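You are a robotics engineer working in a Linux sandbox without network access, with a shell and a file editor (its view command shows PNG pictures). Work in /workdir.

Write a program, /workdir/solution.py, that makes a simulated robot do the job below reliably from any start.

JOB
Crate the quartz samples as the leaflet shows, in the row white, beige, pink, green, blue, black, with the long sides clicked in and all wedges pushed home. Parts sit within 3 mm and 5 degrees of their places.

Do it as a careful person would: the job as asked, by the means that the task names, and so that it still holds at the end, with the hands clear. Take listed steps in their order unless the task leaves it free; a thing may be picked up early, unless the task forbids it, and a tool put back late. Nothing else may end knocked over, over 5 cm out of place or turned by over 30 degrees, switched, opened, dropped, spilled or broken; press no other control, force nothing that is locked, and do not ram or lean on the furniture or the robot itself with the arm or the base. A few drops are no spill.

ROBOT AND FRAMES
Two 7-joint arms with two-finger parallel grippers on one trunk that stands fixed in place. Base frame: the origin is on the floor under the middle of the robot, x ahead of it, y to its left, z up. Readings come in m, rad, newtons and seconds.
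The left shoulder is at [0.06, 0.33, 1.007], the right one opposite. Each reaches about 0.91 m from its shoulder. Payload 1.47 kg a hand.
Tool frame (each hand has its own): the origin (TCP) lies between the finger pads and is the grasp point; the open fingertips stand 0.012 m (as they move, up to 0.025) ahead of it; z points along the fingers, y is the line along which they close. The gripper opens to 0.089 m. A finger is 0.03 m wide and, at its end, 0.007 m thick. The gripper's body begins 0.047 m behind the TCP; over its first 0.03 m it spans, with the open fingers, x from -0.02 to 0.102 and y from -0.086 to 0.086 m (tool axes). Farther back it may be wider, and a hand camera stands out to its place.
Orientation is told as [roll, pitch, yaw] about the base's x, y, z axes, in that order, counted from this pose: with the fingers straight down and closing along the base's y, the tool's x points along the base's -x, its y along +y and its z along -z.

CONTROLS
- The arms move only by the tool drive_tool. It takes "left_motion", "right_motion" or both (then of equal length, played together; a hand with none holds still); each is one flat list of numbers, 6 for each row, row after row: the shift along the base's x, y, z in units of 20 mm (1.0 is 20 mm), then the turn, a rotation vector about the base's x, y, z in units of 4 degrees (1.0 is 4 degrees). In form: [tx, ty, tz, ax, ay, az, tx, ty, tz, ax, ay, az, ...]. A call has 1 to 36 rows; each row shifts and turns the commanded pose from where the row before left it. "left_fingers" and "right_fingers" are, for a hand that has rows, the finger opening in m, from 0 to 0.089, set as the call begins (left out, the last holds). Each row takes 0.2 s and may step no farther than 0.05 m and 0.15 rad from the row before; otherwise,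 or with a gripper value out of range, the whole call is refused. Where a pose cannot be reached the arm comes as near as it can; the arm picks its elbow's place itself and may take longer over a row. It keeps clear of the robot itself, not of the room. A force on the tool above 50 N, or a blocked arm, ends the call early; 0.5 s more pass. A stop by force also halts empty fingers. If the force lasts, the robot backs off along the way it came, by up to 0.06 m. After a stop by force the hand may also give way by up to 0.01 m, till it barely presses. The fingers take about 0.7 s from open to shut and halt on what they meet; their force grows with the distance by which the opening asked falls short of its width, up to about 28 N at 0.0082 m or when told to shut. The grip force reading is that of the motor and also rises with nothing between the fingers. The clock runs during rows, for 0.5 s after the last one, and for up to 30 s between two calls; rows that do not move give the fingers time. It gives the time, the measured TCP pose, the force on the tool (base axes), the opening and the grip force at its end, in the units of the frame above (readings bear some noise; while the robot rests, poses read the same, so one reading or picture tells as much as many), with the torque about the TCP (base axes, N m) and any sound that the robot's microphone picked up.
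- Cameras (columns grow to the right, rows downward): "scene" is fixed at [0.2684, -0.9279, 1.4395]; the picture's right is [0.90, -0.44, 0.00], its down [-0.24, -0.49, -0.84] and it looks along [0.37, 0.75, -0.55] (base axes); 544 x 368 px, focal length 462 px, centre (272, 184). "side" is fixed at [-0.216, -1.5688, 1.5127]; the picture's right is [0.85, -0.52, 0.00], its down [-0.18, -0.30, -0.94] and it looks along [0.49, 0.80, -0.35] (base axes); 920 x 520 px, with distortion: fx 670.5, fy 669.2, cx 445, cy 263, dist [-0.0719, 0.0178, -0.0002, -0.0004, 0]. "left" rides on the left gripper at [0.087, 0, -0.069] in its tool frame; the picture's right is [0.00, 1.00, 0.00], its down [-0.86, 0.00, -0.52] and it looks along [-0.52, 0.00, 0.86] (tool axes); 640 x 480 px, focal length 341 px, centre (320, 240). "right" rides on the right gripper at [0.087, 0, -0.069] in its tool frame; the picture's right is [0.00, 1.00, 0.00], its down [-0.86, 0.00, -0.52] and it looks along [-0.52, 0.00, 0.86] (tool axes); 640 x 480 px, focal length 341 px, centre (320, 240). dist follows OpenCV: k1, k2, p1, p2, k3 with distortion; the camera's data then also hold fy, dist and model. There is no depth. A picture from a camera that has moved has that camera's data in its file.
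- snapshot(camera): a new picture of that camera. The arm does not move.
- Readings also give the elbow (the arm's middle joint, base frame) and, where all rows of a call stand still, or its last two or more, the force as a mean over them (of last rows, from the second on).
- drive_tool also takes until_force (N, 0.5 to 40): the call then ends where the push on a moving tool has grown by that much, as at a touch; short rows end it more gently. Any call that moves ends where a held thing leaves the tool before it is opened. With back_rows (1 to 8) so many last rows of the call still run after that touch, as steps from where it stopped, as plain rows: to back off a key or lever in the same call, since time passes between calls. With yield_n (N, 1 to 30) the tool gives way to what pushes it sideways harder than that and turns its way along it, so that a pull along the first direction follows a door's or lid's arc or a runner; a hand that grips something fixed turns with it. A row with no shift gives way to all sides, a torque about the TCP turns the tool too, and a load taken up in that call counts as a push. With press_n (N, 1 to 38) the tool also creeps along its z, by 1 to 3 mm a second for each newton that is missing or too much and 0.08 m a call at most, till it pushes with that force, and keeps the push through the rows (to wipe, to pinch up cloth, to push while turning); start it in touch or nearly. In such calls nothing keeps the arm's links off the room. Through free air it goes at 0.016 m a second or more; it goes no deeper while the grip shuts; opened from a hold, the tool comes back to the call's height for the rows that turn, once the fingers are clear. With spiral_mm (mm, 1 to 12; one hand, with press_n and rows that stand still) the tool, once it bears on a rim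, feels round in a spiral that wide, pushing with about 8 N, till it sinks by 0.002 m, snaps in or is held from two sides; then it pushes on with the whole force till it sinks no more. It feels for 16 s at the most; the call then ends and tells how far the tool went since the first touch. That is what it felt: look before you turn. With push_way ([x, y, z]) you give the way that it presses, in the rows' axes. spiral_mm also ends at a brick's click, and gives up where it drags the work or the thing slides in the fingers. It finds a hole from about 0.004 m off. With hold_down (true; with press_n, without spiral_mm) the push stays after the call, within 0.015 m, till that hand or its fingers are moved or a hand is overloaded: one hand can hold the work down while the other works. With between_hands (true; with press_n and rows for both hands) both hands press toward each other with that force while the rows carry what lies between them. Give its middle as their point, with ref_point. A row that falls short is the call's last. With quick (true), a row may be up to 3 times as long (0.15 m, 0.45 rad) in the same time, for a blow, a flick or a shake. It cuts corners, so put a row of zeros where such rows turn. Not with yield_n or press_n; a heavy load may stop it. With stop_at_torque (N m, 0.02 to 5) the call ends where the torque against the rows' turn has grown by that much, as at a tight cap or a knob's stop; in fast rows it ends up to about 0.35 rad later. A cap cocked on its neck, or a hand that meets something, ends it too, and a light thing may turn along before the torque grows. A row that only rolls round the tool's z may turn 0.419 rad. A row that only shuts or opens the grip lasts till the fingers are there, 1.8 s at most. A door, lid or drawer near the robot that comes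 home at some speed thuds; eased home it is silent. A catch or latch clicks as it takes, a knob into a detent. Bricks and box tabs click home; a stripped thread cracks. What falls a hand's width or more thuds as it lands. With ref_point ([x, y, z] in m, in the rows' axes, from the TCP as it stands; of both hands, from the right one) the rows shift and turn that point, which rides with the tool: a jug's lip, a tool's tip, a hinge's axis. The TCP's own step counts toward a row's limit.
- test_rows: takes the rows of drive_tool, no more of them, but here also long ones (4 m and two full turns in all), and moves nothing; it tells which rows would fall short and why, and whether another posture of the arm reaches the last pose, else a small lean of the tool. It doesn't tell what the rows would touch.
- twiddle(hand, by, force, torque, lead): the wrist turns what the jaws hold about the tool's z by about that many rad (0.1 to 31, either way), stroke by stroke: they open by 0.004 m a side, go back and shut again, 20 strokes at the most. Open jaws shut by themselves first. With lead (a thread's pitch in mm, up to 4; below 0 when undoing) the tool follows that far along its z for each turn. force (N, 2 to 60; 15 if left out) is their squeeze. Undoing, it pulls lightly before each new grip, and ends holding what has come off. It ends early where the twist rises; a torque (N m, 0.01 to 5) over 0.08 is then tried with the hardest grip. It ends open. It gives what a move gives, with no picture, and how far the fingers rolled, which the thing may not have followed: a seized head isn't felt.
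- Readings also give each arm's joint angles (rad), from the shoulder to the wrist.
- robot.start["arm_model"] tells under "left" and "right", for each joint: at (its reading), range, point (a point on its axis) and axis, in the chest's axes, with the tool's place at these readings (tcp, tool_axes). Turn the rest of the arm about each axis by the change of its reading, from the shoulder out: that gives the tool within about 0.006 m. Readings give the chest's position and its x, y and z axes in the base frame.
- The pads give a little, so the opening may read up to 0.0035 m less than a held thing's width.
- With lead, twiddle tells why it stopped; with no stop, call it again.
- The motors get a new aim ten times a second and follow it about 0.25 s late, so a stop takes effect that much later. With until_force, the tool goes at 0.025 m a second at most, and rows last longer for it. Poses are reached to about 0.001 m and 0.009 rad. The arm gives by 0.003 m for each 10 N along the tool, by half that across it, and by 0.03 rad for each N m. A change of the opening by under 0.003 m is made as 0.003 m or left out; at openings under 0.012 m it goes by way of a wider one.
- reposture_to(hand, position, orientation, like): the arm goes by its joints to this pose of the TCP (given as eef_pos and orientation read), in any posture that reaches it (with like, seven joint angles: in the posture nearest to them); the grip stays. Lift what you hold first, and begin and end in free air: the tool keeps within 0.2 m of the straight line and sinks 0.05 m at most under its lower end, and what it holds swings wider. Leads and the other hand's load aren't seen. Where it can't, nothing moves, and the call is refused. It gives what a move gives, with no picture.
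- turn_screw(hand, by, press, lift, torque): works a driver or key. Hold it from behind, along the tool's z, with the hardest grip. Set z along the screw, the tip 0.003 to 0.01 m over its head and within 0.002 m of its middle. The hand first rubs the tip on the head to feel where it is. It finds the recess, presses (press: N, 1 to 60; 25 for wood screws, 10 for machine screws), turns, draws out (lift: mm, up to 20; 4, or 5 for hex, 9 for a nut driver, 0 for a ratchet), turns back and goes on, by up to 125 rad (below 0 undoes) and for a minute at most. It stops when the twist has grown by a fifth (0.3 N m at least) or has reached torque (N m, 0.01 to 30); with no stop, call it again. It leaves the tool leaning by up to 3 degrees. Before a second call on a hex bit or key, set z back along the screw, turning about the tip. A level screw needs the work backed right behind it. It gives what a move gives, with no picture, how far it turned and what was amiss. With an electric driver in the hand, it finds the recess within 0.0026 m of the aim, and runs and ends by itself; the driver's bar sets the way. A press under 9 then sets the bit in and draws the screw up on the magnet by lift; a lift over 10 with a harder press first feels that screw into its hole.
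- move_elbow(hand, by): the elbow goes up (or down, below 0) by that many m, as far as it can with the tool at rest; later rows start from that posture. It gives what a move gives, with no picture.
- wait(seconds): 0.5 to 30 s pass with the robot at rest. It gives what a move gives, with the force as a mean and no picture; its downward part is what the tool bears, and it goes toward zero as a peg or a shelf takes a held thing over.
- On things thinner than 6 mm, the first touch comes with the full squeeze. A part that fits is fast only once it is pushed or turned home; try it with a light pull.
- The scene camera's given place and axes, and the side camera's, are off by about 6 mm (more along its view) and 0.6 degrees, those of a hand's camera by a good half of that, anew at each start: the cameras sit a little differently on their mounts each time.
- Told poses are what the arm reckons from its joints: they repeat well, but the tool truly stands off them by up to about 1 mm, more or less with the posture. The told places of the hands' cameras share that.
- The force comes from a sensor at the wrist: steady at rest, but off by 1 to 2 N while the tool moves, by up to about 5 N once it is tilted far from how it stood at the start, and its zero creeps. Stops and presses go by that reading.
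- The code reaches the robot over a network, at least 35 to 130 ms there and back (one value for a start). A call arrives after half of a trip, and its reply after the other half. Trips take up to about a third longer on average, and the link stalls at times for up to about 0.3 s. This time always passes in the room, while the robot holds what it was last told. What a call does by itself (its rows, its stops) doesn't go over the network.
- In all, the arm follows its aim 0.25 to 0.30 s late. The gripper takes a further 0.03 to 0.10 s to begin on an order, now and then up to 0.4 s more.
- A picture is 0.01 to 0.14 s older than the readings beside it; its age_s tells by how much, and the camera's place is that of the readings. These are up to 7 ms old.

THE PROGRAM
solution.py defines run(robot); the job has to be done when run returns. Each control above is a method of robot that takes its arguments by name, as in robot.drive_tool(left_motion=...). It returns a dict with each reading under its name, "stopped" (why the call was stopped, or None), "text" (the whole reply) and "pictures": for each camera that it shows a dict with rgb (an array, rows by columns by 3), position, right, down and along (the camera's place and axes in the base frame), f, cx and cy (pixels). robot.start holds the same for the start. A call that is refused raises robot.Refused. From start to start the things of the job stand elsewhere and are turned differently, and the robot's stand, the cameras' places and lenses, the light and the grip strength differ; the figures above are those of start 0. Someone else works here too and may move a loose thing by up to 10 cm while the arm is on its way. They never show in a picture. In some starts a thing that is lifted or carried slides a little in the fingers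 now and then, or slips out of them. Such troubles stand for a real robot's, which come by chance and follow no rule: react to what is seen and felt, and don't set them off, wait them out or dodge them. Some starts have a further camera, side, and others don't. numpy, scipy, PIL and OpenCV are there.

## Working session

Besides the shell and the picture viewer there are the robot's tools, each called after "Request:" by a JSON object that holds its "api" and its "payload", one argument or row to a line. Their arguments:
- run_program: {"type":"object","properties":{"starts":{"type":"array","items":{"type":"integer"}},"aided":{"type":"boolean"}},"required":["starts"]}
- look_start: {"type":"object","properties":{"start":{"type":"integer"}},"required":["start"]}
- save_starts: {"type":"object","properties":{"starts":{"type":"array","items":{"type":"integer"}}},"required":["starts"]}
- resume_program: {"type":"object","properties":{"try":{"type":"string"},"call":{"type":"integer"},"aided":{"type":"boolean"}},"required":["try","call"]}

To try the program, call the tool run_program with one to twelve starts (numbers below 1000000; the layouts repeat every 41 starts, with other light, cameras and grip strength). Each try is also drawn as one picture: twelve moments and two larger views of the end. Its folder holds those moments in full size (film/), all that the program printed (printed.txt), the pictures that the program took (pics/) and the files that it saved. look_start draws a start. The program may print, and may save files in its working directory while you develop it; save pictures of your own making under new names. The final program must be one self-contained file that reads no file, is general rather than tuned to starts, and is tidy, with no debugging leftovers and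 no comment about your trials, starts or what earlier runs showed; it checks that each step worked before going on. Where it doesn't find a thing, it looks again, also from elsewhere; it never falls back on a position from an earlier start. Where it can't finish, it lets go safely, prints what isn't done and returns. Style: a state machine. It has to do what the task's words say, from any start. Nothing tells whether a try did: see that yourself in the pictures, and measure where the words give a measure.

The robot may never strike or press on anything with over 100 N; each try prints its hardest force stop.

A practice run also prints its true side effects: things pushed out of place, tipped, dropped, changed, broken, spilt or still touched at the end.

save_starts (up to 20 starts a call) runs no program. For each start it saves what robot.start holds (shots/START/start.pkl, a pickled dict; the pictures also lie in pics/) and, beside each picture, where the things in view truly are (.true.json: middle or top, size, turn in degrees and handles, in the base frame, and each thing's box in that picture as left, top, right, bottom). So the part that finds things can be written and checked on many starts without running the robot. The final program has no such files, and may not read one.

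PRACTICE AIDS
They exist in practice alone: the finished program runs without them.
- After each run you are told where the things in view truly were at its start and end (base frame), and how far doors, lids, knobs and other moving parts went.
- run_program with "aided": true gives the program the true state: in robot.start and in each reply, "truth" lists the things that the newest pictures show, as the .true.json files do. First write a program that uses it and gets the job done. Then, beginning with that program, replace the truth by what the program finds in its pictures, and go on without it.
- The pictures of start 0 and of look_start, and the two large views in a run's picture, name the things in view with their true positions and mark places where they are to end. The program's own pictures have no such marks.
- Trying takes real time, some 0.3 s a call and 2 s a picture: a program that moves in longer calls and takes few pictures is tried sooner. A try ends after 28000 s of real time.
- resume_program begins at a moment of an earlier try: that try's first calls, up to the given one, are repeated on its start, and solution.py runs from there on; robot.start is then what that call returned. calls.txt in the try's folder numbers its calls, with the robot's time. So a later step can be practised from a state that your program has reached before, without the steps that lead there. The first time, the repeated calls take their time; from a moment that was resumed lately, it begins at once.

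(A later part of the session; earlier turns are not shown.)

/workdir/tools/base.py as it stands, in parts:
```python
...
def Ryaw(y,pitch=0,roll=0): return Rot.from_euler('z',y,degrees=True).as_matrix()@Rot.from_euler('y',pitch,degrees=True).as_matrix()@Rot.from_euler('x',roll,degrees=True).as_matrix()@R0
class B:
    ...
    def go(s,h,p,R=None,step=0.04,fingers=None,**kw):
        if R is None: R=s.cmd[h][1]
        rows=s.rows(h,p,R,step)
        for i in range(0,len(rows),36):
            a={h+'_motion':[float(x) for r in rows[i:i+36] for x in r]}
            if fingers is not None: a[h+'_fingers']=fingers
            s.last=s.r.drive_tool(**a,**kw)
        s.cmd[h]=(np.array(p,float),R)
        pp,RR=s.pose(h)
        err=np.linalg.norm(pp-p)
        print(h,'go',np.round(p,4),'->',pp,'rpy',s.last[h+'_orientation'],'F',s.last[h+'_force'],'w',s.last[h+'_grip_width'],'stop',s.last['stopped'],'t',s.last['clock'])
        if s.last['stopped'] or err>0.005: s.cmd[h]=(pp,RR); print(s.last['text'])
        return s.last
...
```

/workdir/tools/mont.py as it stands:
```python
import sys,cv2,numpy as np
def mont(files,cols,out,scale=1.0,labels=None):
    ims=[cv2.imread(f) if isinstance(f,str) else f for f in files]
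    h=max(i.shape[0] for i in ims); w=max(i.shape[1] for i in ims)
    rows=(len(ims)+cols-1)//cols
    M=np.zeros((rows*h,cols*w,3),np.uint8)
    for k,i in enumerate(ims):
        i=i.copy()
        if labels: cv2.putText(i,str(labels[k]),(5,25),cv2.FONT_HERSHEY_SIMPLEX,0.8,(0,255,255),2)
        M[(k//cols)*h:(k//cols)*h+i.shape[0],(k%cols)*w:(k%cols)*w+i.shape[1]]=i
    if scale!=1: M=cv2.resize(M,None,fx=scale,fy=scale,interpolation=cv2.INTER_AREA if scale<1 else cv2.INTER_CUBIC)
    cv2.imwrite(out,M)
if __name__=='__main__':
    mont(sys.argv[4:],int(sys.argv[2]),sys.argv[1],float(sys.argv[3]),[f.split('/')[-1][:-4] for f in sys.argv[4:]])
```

View /workdir/view/m.png

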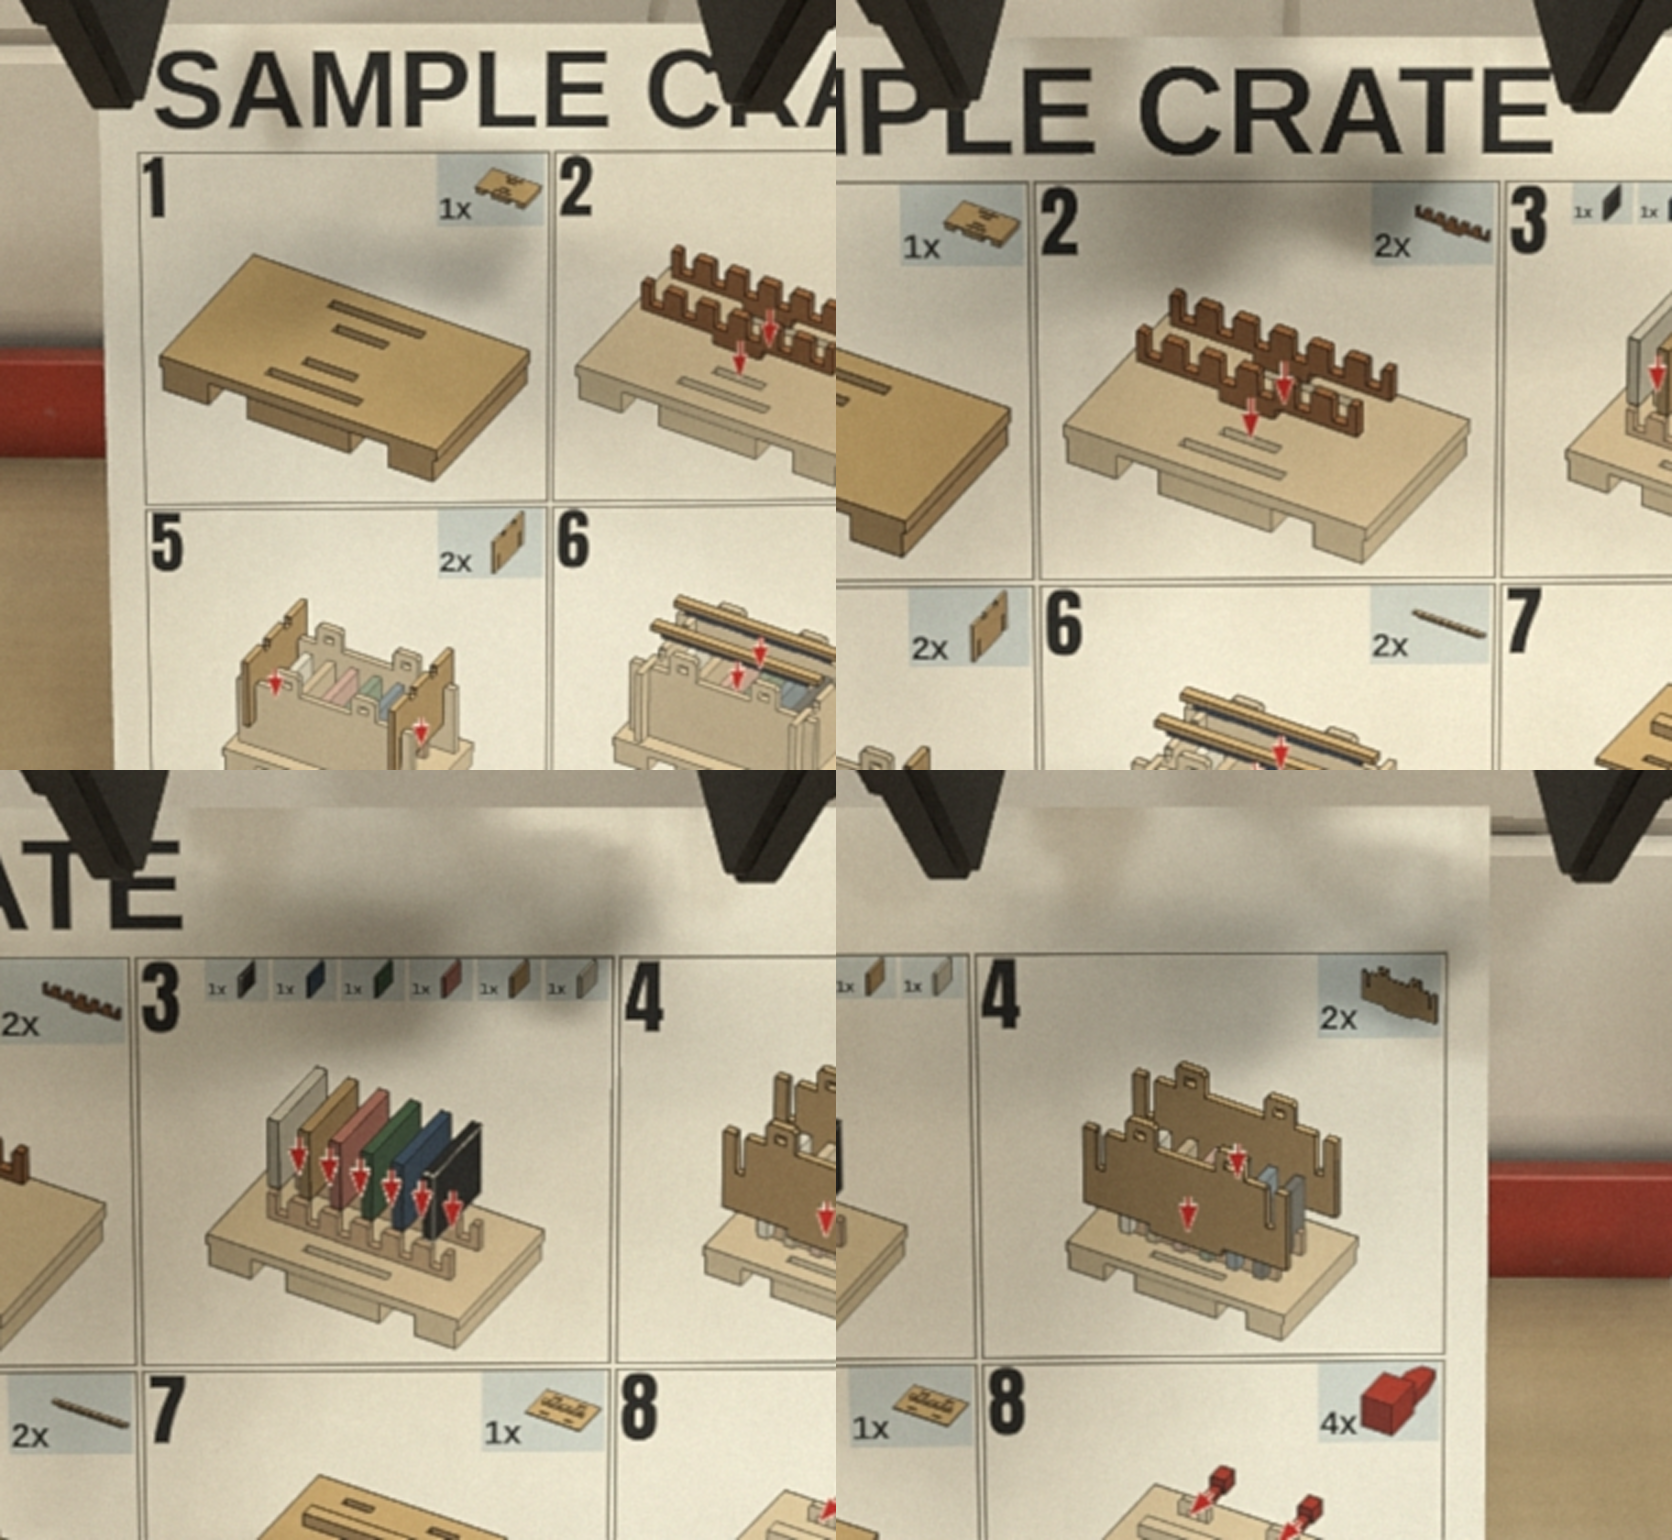

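View /workdir/view/m2.png

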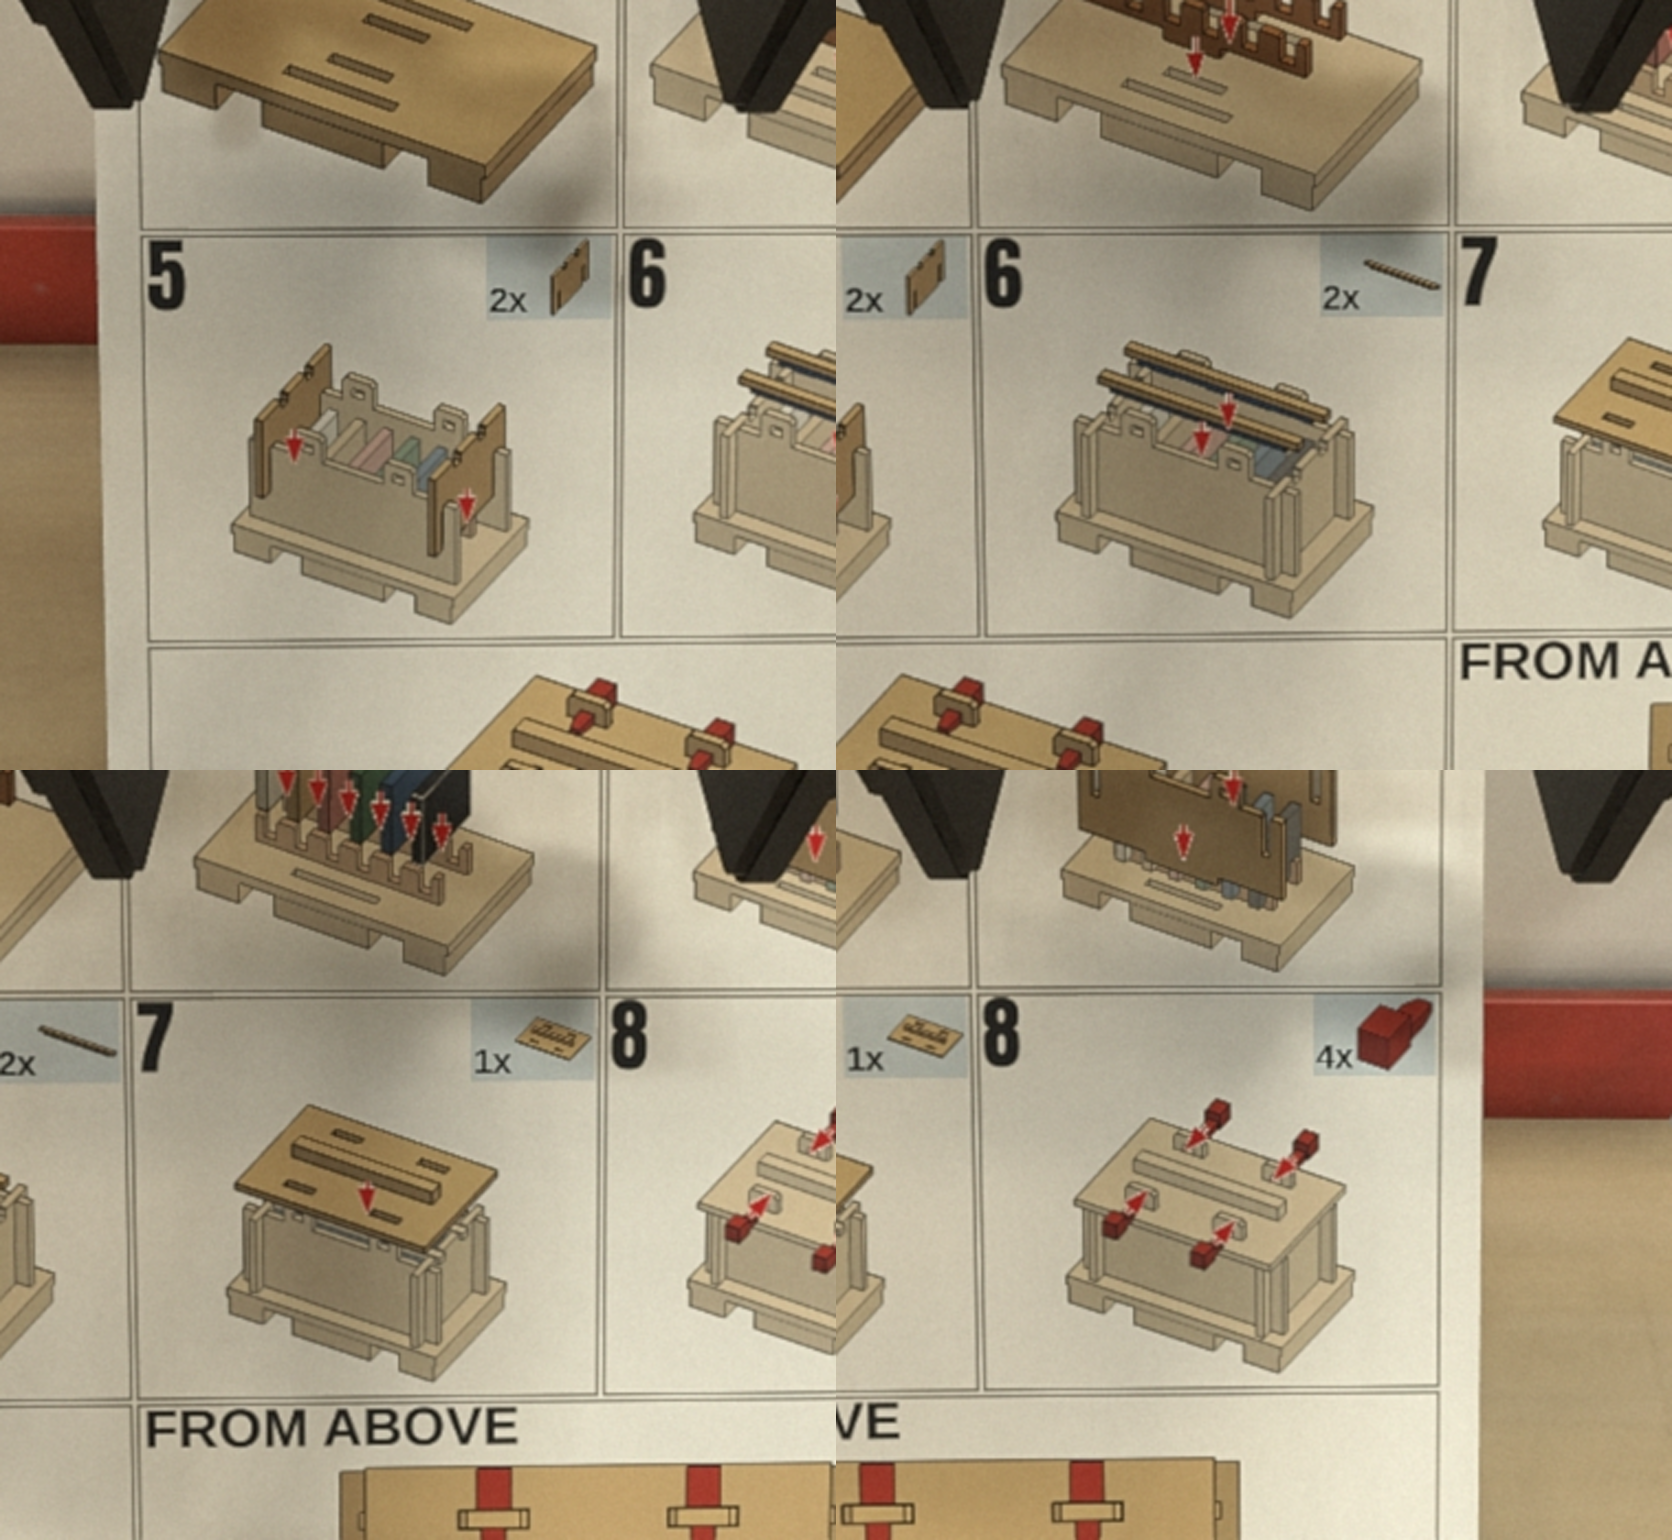

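View /workdir/view/m3.png

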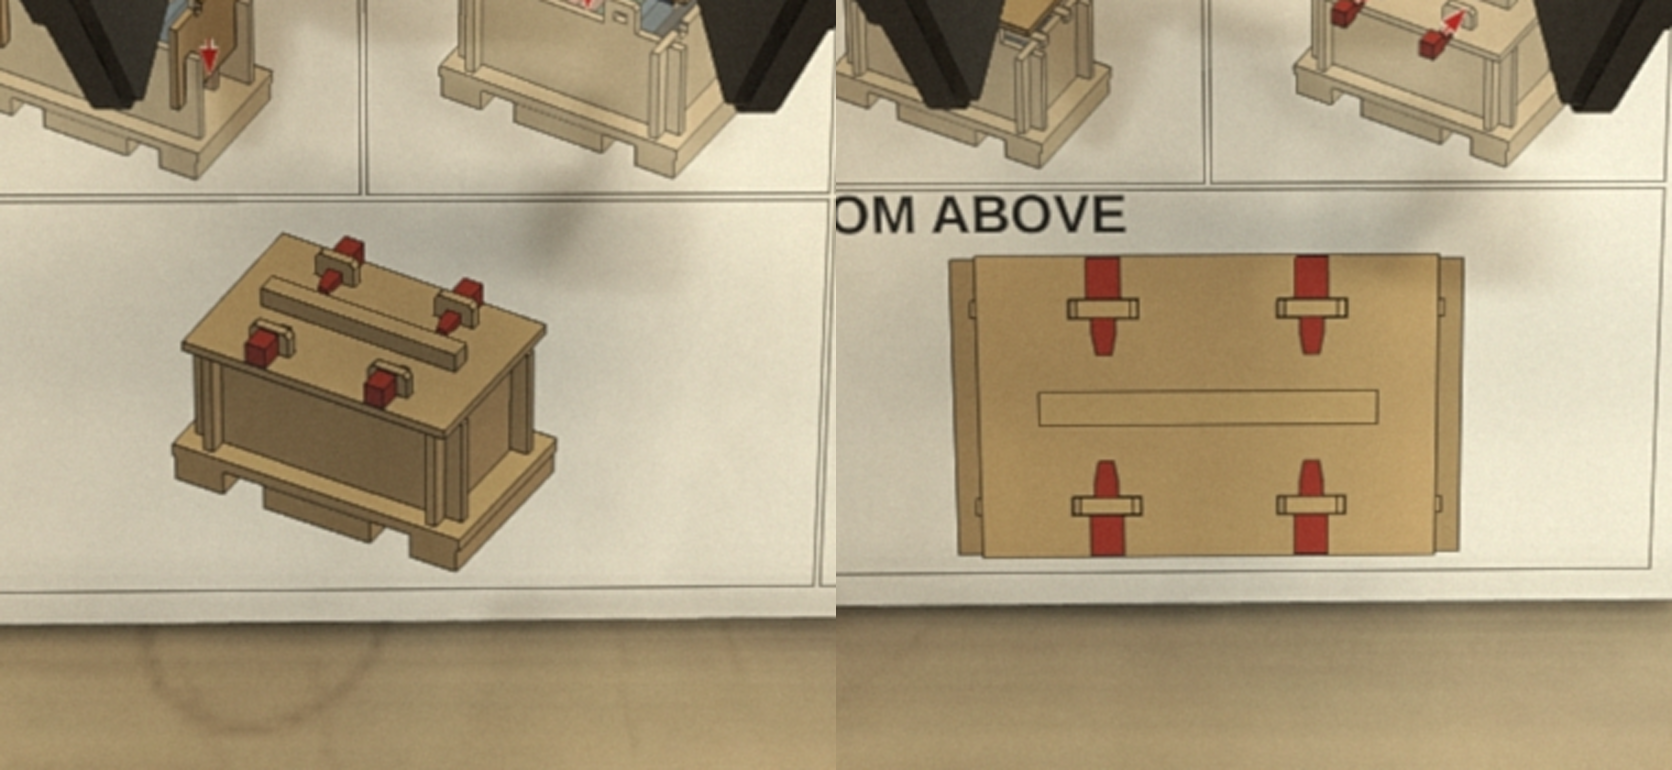

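```bash
cd /workdir; sed -i "s/if s.last\['stopped'\] or err>0.005: s.cmd\[h\]=(pp,RR); print(s.last\['text'\])/if s.last['stopped'] or err>0.005: s.cmd[h]=(pp,RR); print([l for l in s.last['text'].split(chr(10)) if 'reach' in l or 'stop' in l])/" tools/base.py
cat tools/base.py > solution.py; cat >> solution.py <<'E'
def run(robot):
    b=B(robot)
    def S(h):
        r=robot.snapshot(camera=h); print('  truth',[(t['name'],t['centre'],t['size'],t['yaw']) for t in r['truth']['things']] if isinstance(r['truth'],dict) else [(t['name'],t['centre'],t['size'],t['yaw']) for t in r['truth'] if 'side' in t['name'] or 'pal' in t['name'] or 'base' in t['name']], len(r['truth']))
    b.go('right',[0.4,-0.4,1.1])
    # pallet from above, four yaws
    for yaw in (0,45,90,135,180):
        d=np.array([np.cos(np.radians(yaw)),np.sin(np.radians(yaw)),0])
        b.go('left',np.array([0.5,0.02,0.92])+d*0.0,Ryaw(yaw)); S('left')
    b.go('left',[0.5,0.02,0.86],Ryaw(180)); S('left')
    b.go('left',[0.5,0.02,0.86],Ryaw(90)); S('left')
    b.go('left',[0.5,0.02,0.86],Ryaw(0)); S('left')
    # combs
    b.go('left',[0.40,0.02,0.86],Ryaw(0)); S('left')
    b.go('left',[0.37,0.02,0.86],Ryaw(90)); S('left')
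    b.go('left',[0.42,0.02,0.84],Ryaw(180,-25)); S('left')
    b.go('left',[0.45,0.02,0.82],Ryaw(180,-35)); S('left')
    # rack of sides
    b.go('left',[0.5,0.15,0.97],Ryaw(90)); S('left')
    b.go('left',[0.5,0.22,0.90],Ryaw(90,-35)); S('left')
    b.go('left',[0.42,0.25,0.88],Ryaw(90,-35)); S('left')
    b.go('left',[0.5,0.3,0.97],Ryaw(90,-10)); S('left')
    b.go('left',[0.5,0.38,0.97],Ryaw(90,10)); S('left')
    b.go('left',[0.5,0.38,0.97],Ryaw(0)); S('left')
    b.go('left',[0.5,0.38,0.97],Ryaw(180)); S('left')
    b.go('left',[0.5,0.44,0.97],Ryaw(270)); S('left')
    b.go('left',[0.5,0.52,0.92],Ryaw(270,-35)); S('left')
    b.go('left',[0.42,0.52,0.90],Ryaw(270,-35)); S('left')
    b.go('left',[0.42,0.45,1.05],Ryaw(180)); S('left')
    # samples and lid
    b.go('right',[0.5,-0.195,0.95],Ryaw(0)); S('right')
    b.go('right',[0.5,-0.195,0.95],Ryaw(-90)); S('right')
    b.go('right',[0.5,-0.15,0.9],Ryaw(-90,-25)); S('right')
    b.go('right',[0.5,-0.4,0.9],Ryaw(-55)); S('right')
    b.go('right',[0.5,-0.4,0.86],Ryaw(-145)); S('right')
    b.go('right',[0.5,-0.4,0.86],Ryaw(-235)); S('right')
E
```

```text
(no output)
```

Request:
{"api": "run_program", "payload": {
  "starts": [8],
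  "aided": true
}}

```text
start 8: the program ran to its end; ended at 77 s after 59 calls; force stops 0; side effects: none; picture: runs/005_start8/film.png
truly, at the start (base frame, m): notched comb middle [0.35, 0.02, 0.766], turned -90.0 degrees; short crate end middle [0.412, 0.33, 0.798], turned 0.0 degrees; padded batten middle [0.575, 0.249, 0.747], turned 1.0 degrees; notched comb middle [0.394, 0.02, 0.766], turned -90.0 degrees; short crate end middle [0.588, 0.33, 0.798], turned 0.0 degrees; padded batten middle [0.548, 0.201, 0.747], turned -178.0 degrees; white quartz sample middle [0.525, -0.195, 0.786], turned -90.0 degrees; beige quartz sample middle [0.375, -0.195, 0.786], turned -90.0 degrees; pink quartz sample middle [0.625, -0.195, 0.786], turned -90.0 degrees; green quartz sample middle [0.425, -0.195, 0.786], turned -90.0 degrees; blue quartz sample middle [0.575, -0.195, 0.786], turned -90.0 degrees; black quartz sample middle [0.475, -0.195, 0.786], turned -90.0 degrees; slotted crate lid middle [0.494, -0.399, 0.753], turned 35.0 degrees; red crate wedge middle [0.392, 0.259, 0.75], turned -87.0 degrees; red crate wedge middle [0.375, 0.147, 0.75], turned -89.0 degrees; red crate wedge middle [0.361, 0.205, 0.75], turned -4.0 degrees
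truly, at the end (base frame, m): notched comb middle [0.35, 0.02, 0.766], turned -90.0 degrees; short crate end middle [0.412, 0.33, 0.798], turned 0.0 degrees; padded batten middle [0.575, 0.249, 0.747], turned 1.0 degrees; notched comb middle [0.394, 0.02, 0.766], turned -90.0 degrees; short crate end middle [0.588, 0.33, 0.798], turned 0.0 degrees; padded batten middle [0.548, 0.201, 0.747], turned -178.0 degrees; white quartz sample middle [0.525, -0.195, 0.786], turned -90.0 degrees; beige quartz sample middle [0.375, -0.195, 0.786], turned -90.0 degrees; pink quartz sample middle [0.625, -0.195, 0.786], turned -90.0 degrees; green quartz sample middle [0.425, -0.195, 0.786], turned -90.0 degrees; blue quartz sample middle [0.575, -0.195, 0.786], turned -90.0 degrees; black quartz sample middle [0.475, -0.195, 0.786], turned -90.0 degrees; slotted crate lid middle [0.494, -0.399, 0.753], turned 35.0 degrees; red crate wedge middle [0.392, 0.259, 0.75], turned -87.0 degrees; red crate wedge middle [0.375, 0.147, 0.75], turned -89.0 degrees; red crate wedge middle [0.361, 0.205, 0.75], turned -4.0 degrees
go [0.45 0.02 0.82] -> [0.4501 0.0196 0.8214] rpy [-0.002, -0.609, 3.142] F [1.3, -0.1, 0.4] w 0.0888 stop None t 30.8
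  truth [] 16
left go [0.5  0.15 0.97] -> [0.4983 0.1499 0.97  ] rpy [0.0, -0.002, 1.572] F [-0.1, -0.3, 0.1] w 0.0888 stop None t 34.1
  truth [] 16
left go [0.5  0.22 0.9 ] -> [0.4987 0.2202 0.9008] rpy [0.0, -0.609, 1.568] F [-1.0, 0.3, -0.9] w 0.0888 stop None t 36.0
  truth [] 16
left go [0.42 0.25 0.88] -> [0.4184 0.2497 0.8801] rpy [-0.002, -0.609, 1.568] F [-1.1, 0.2, -1.3] w 0.0888 stop None t 37.4
  truth [] 16
left go [0.5  0.3  0.97] -> [0.4993 0.2997 0.9703] rpy [0.003, -0.171, 1.567] F [-0.2, -0.1, -1.0] w 0.0888 stop None t 38.9
  truth [] 16
left go [0.5  0.38 0.97] -> [0.4987 0.3802 0.9702] rpy [0.0, 0.175, 1.569] F [0.1, -0.3, -0.1] w 0.0888 stop None t 40.3
  truth [] 16
left go [0.5  0.38 0.97] -> [0.4991 0.3799 0.97  ] rpy [0.0, 0.005, -0.003] F [-0.3, -0.5, -0.1] w 0.0888 stop None t 43.7
  truth [] 16
left go [0.5  0.38 0.97] -> [0.4985 0.3804 0.9699] rpy [0.0, 0.003, -3.14] F [0.0, -0.1, 0.0] w 0.0888 stop None t 49.4
  truth [] 16
left go [0.5  0.44 0.97] -> [0.4986 0.4397 0.9699] rpy [0.002, 0.0, -1.569] F [0.1, -0.2, 0.0] w 0.0888 stop None t 52.8
  truth [] 16
left go [0.5  0.52 0.92] -> [0.4996 0.5203 0.9211] rpy [-0.002, -0.609, -1.574] F [1.5, -1.1, 1.9] w 0.0888 stop None t 54.5
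  truth [] 16
left go [0.42 0.52 0.9 ] -> [0.4183 0.5192 0.8994] rpy [0.002, -0.611, -1.573] F [0.9, -1.1, 1.8] w 0.0888 stop None t 55.9
  truth [] 16
left go [0.42 0.45 1.05] -> [0.419  0.4501 1.0496] rpy [0.0, -0.002, 3.141] F [0.2, -0.2, -0.1] w 0.0888 stop None t 59.2
  truth [] 16
right go [ 0.5   -0.195  0.95 ] -> [ 0.5006 -0.197   0.9505] rpy [0.0, 0.0, 0.0] F [-0.1, -0.2, 0.0] w 0.0888 stop None t 62.2
  truth [] 16
right go [ 0.5   -0.195  0.95 ] -> [ 0.4996 -0.1959  0.95  ] rpy [-0.002, -0.002, -1.569] F [-0.1, 0.1, -0.2] w 0.0888 stop None t 66.4
  truth [] 16
right go [ 0.5  -0.15  0.9 ] -> [ 0.5    -0.151   0.9001] rpy [0.002, -0.438, -1.572] F [0.9, 0.0, 0.0] w 0.0888 stop None t 68.0
  truth [] 16
right go [ 0.5 -0.4  0.9] -> [ 0.4996 -0.3998  0.8993] rpy [0.002, 0.007, -0.956] F [-0.1, 0.1, -0.4] w 0.0888 stop None t 70.1
  truth [] 16
right go [ 0.5  -0.4   0.86] -> [ 0.5001 -0.3997  0.8597] rpy [-0.005, 0.0, -2.527] F [-0.3, 0.2, 0.2] w 0.0888 stop None t 73.5
  truth [] 16
right go [ 0.5  -0.4   0.86] -> [ 0.4998 -0.3998  0.8594] rpy [0.0, -0.002, 2.185] F [-0.3, -0.1, 0.1] w 0.0888 stop None t 76.9
  truth [] 16
```

```bash
cd /workdir; ls runs/005_start8/pics/*.png | tr '\n' ' '; fs=$(ls runs/005_start8/pics/*.png | grep -v 000_); python3 tools/mont.py view/m.png 3 1 $(echo $fs | cut -d' ' -f1-9); python3 tools/mont.py view/m2.png 3 1 $(echo $fs | cut -d' ' -f10-18); python3 tools/mont.py view/m3.png 3 1 $(echo $fs | cut -d' ' -f19-30)
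```

```text
runs/005_start8/pics/000_left.png runs/005_start8/pics/000_right.png runs/005_start8/pics/000_scene.png runs/005_start8/pics/000_side.png runs/005_start8/pics/003_left.png runs/005_start8/pics/006_left.png runs/005_start8/pics/008_left.png runs/005_start8/pics/010_left.png runs/005_start8/pics/013_left.png runs/005_start8/pics/015_left.png runs/005_start8/pics/017_left.png runs/005_start8/pics/020_left.png runs/005_start8/pics/022_left.png runs/005_start8/pics/024_left.png runs/005_start8/pics/027_left.png runs/005_start8/pics/029_left.png runs/005_start8/pics/031_left.png runs/005_start8/pics/034_left.png runs/005_start8/pics/036_left.png runs/005_start8/pics/038_left.png runs/005_start8/pics/040_left.png runs/005_start8/pics/043_left.png runs/005_start8/pics/046_left.png runs/005_start8/pics/048_left.png runs/005_start8/pics/051_left.png runs/005_start8/pics/053_left.png runs/005_start8/pics/055_left.png runs/005_start8/pics/058_right.png runs/005_start8/pics/060_right.png runs/005_start8/pics/063_right.png runs/005_start8/pics/065_right.png runs/005_start8/pics/068_right.png runs/005_start8/pics/070_right.png 
```

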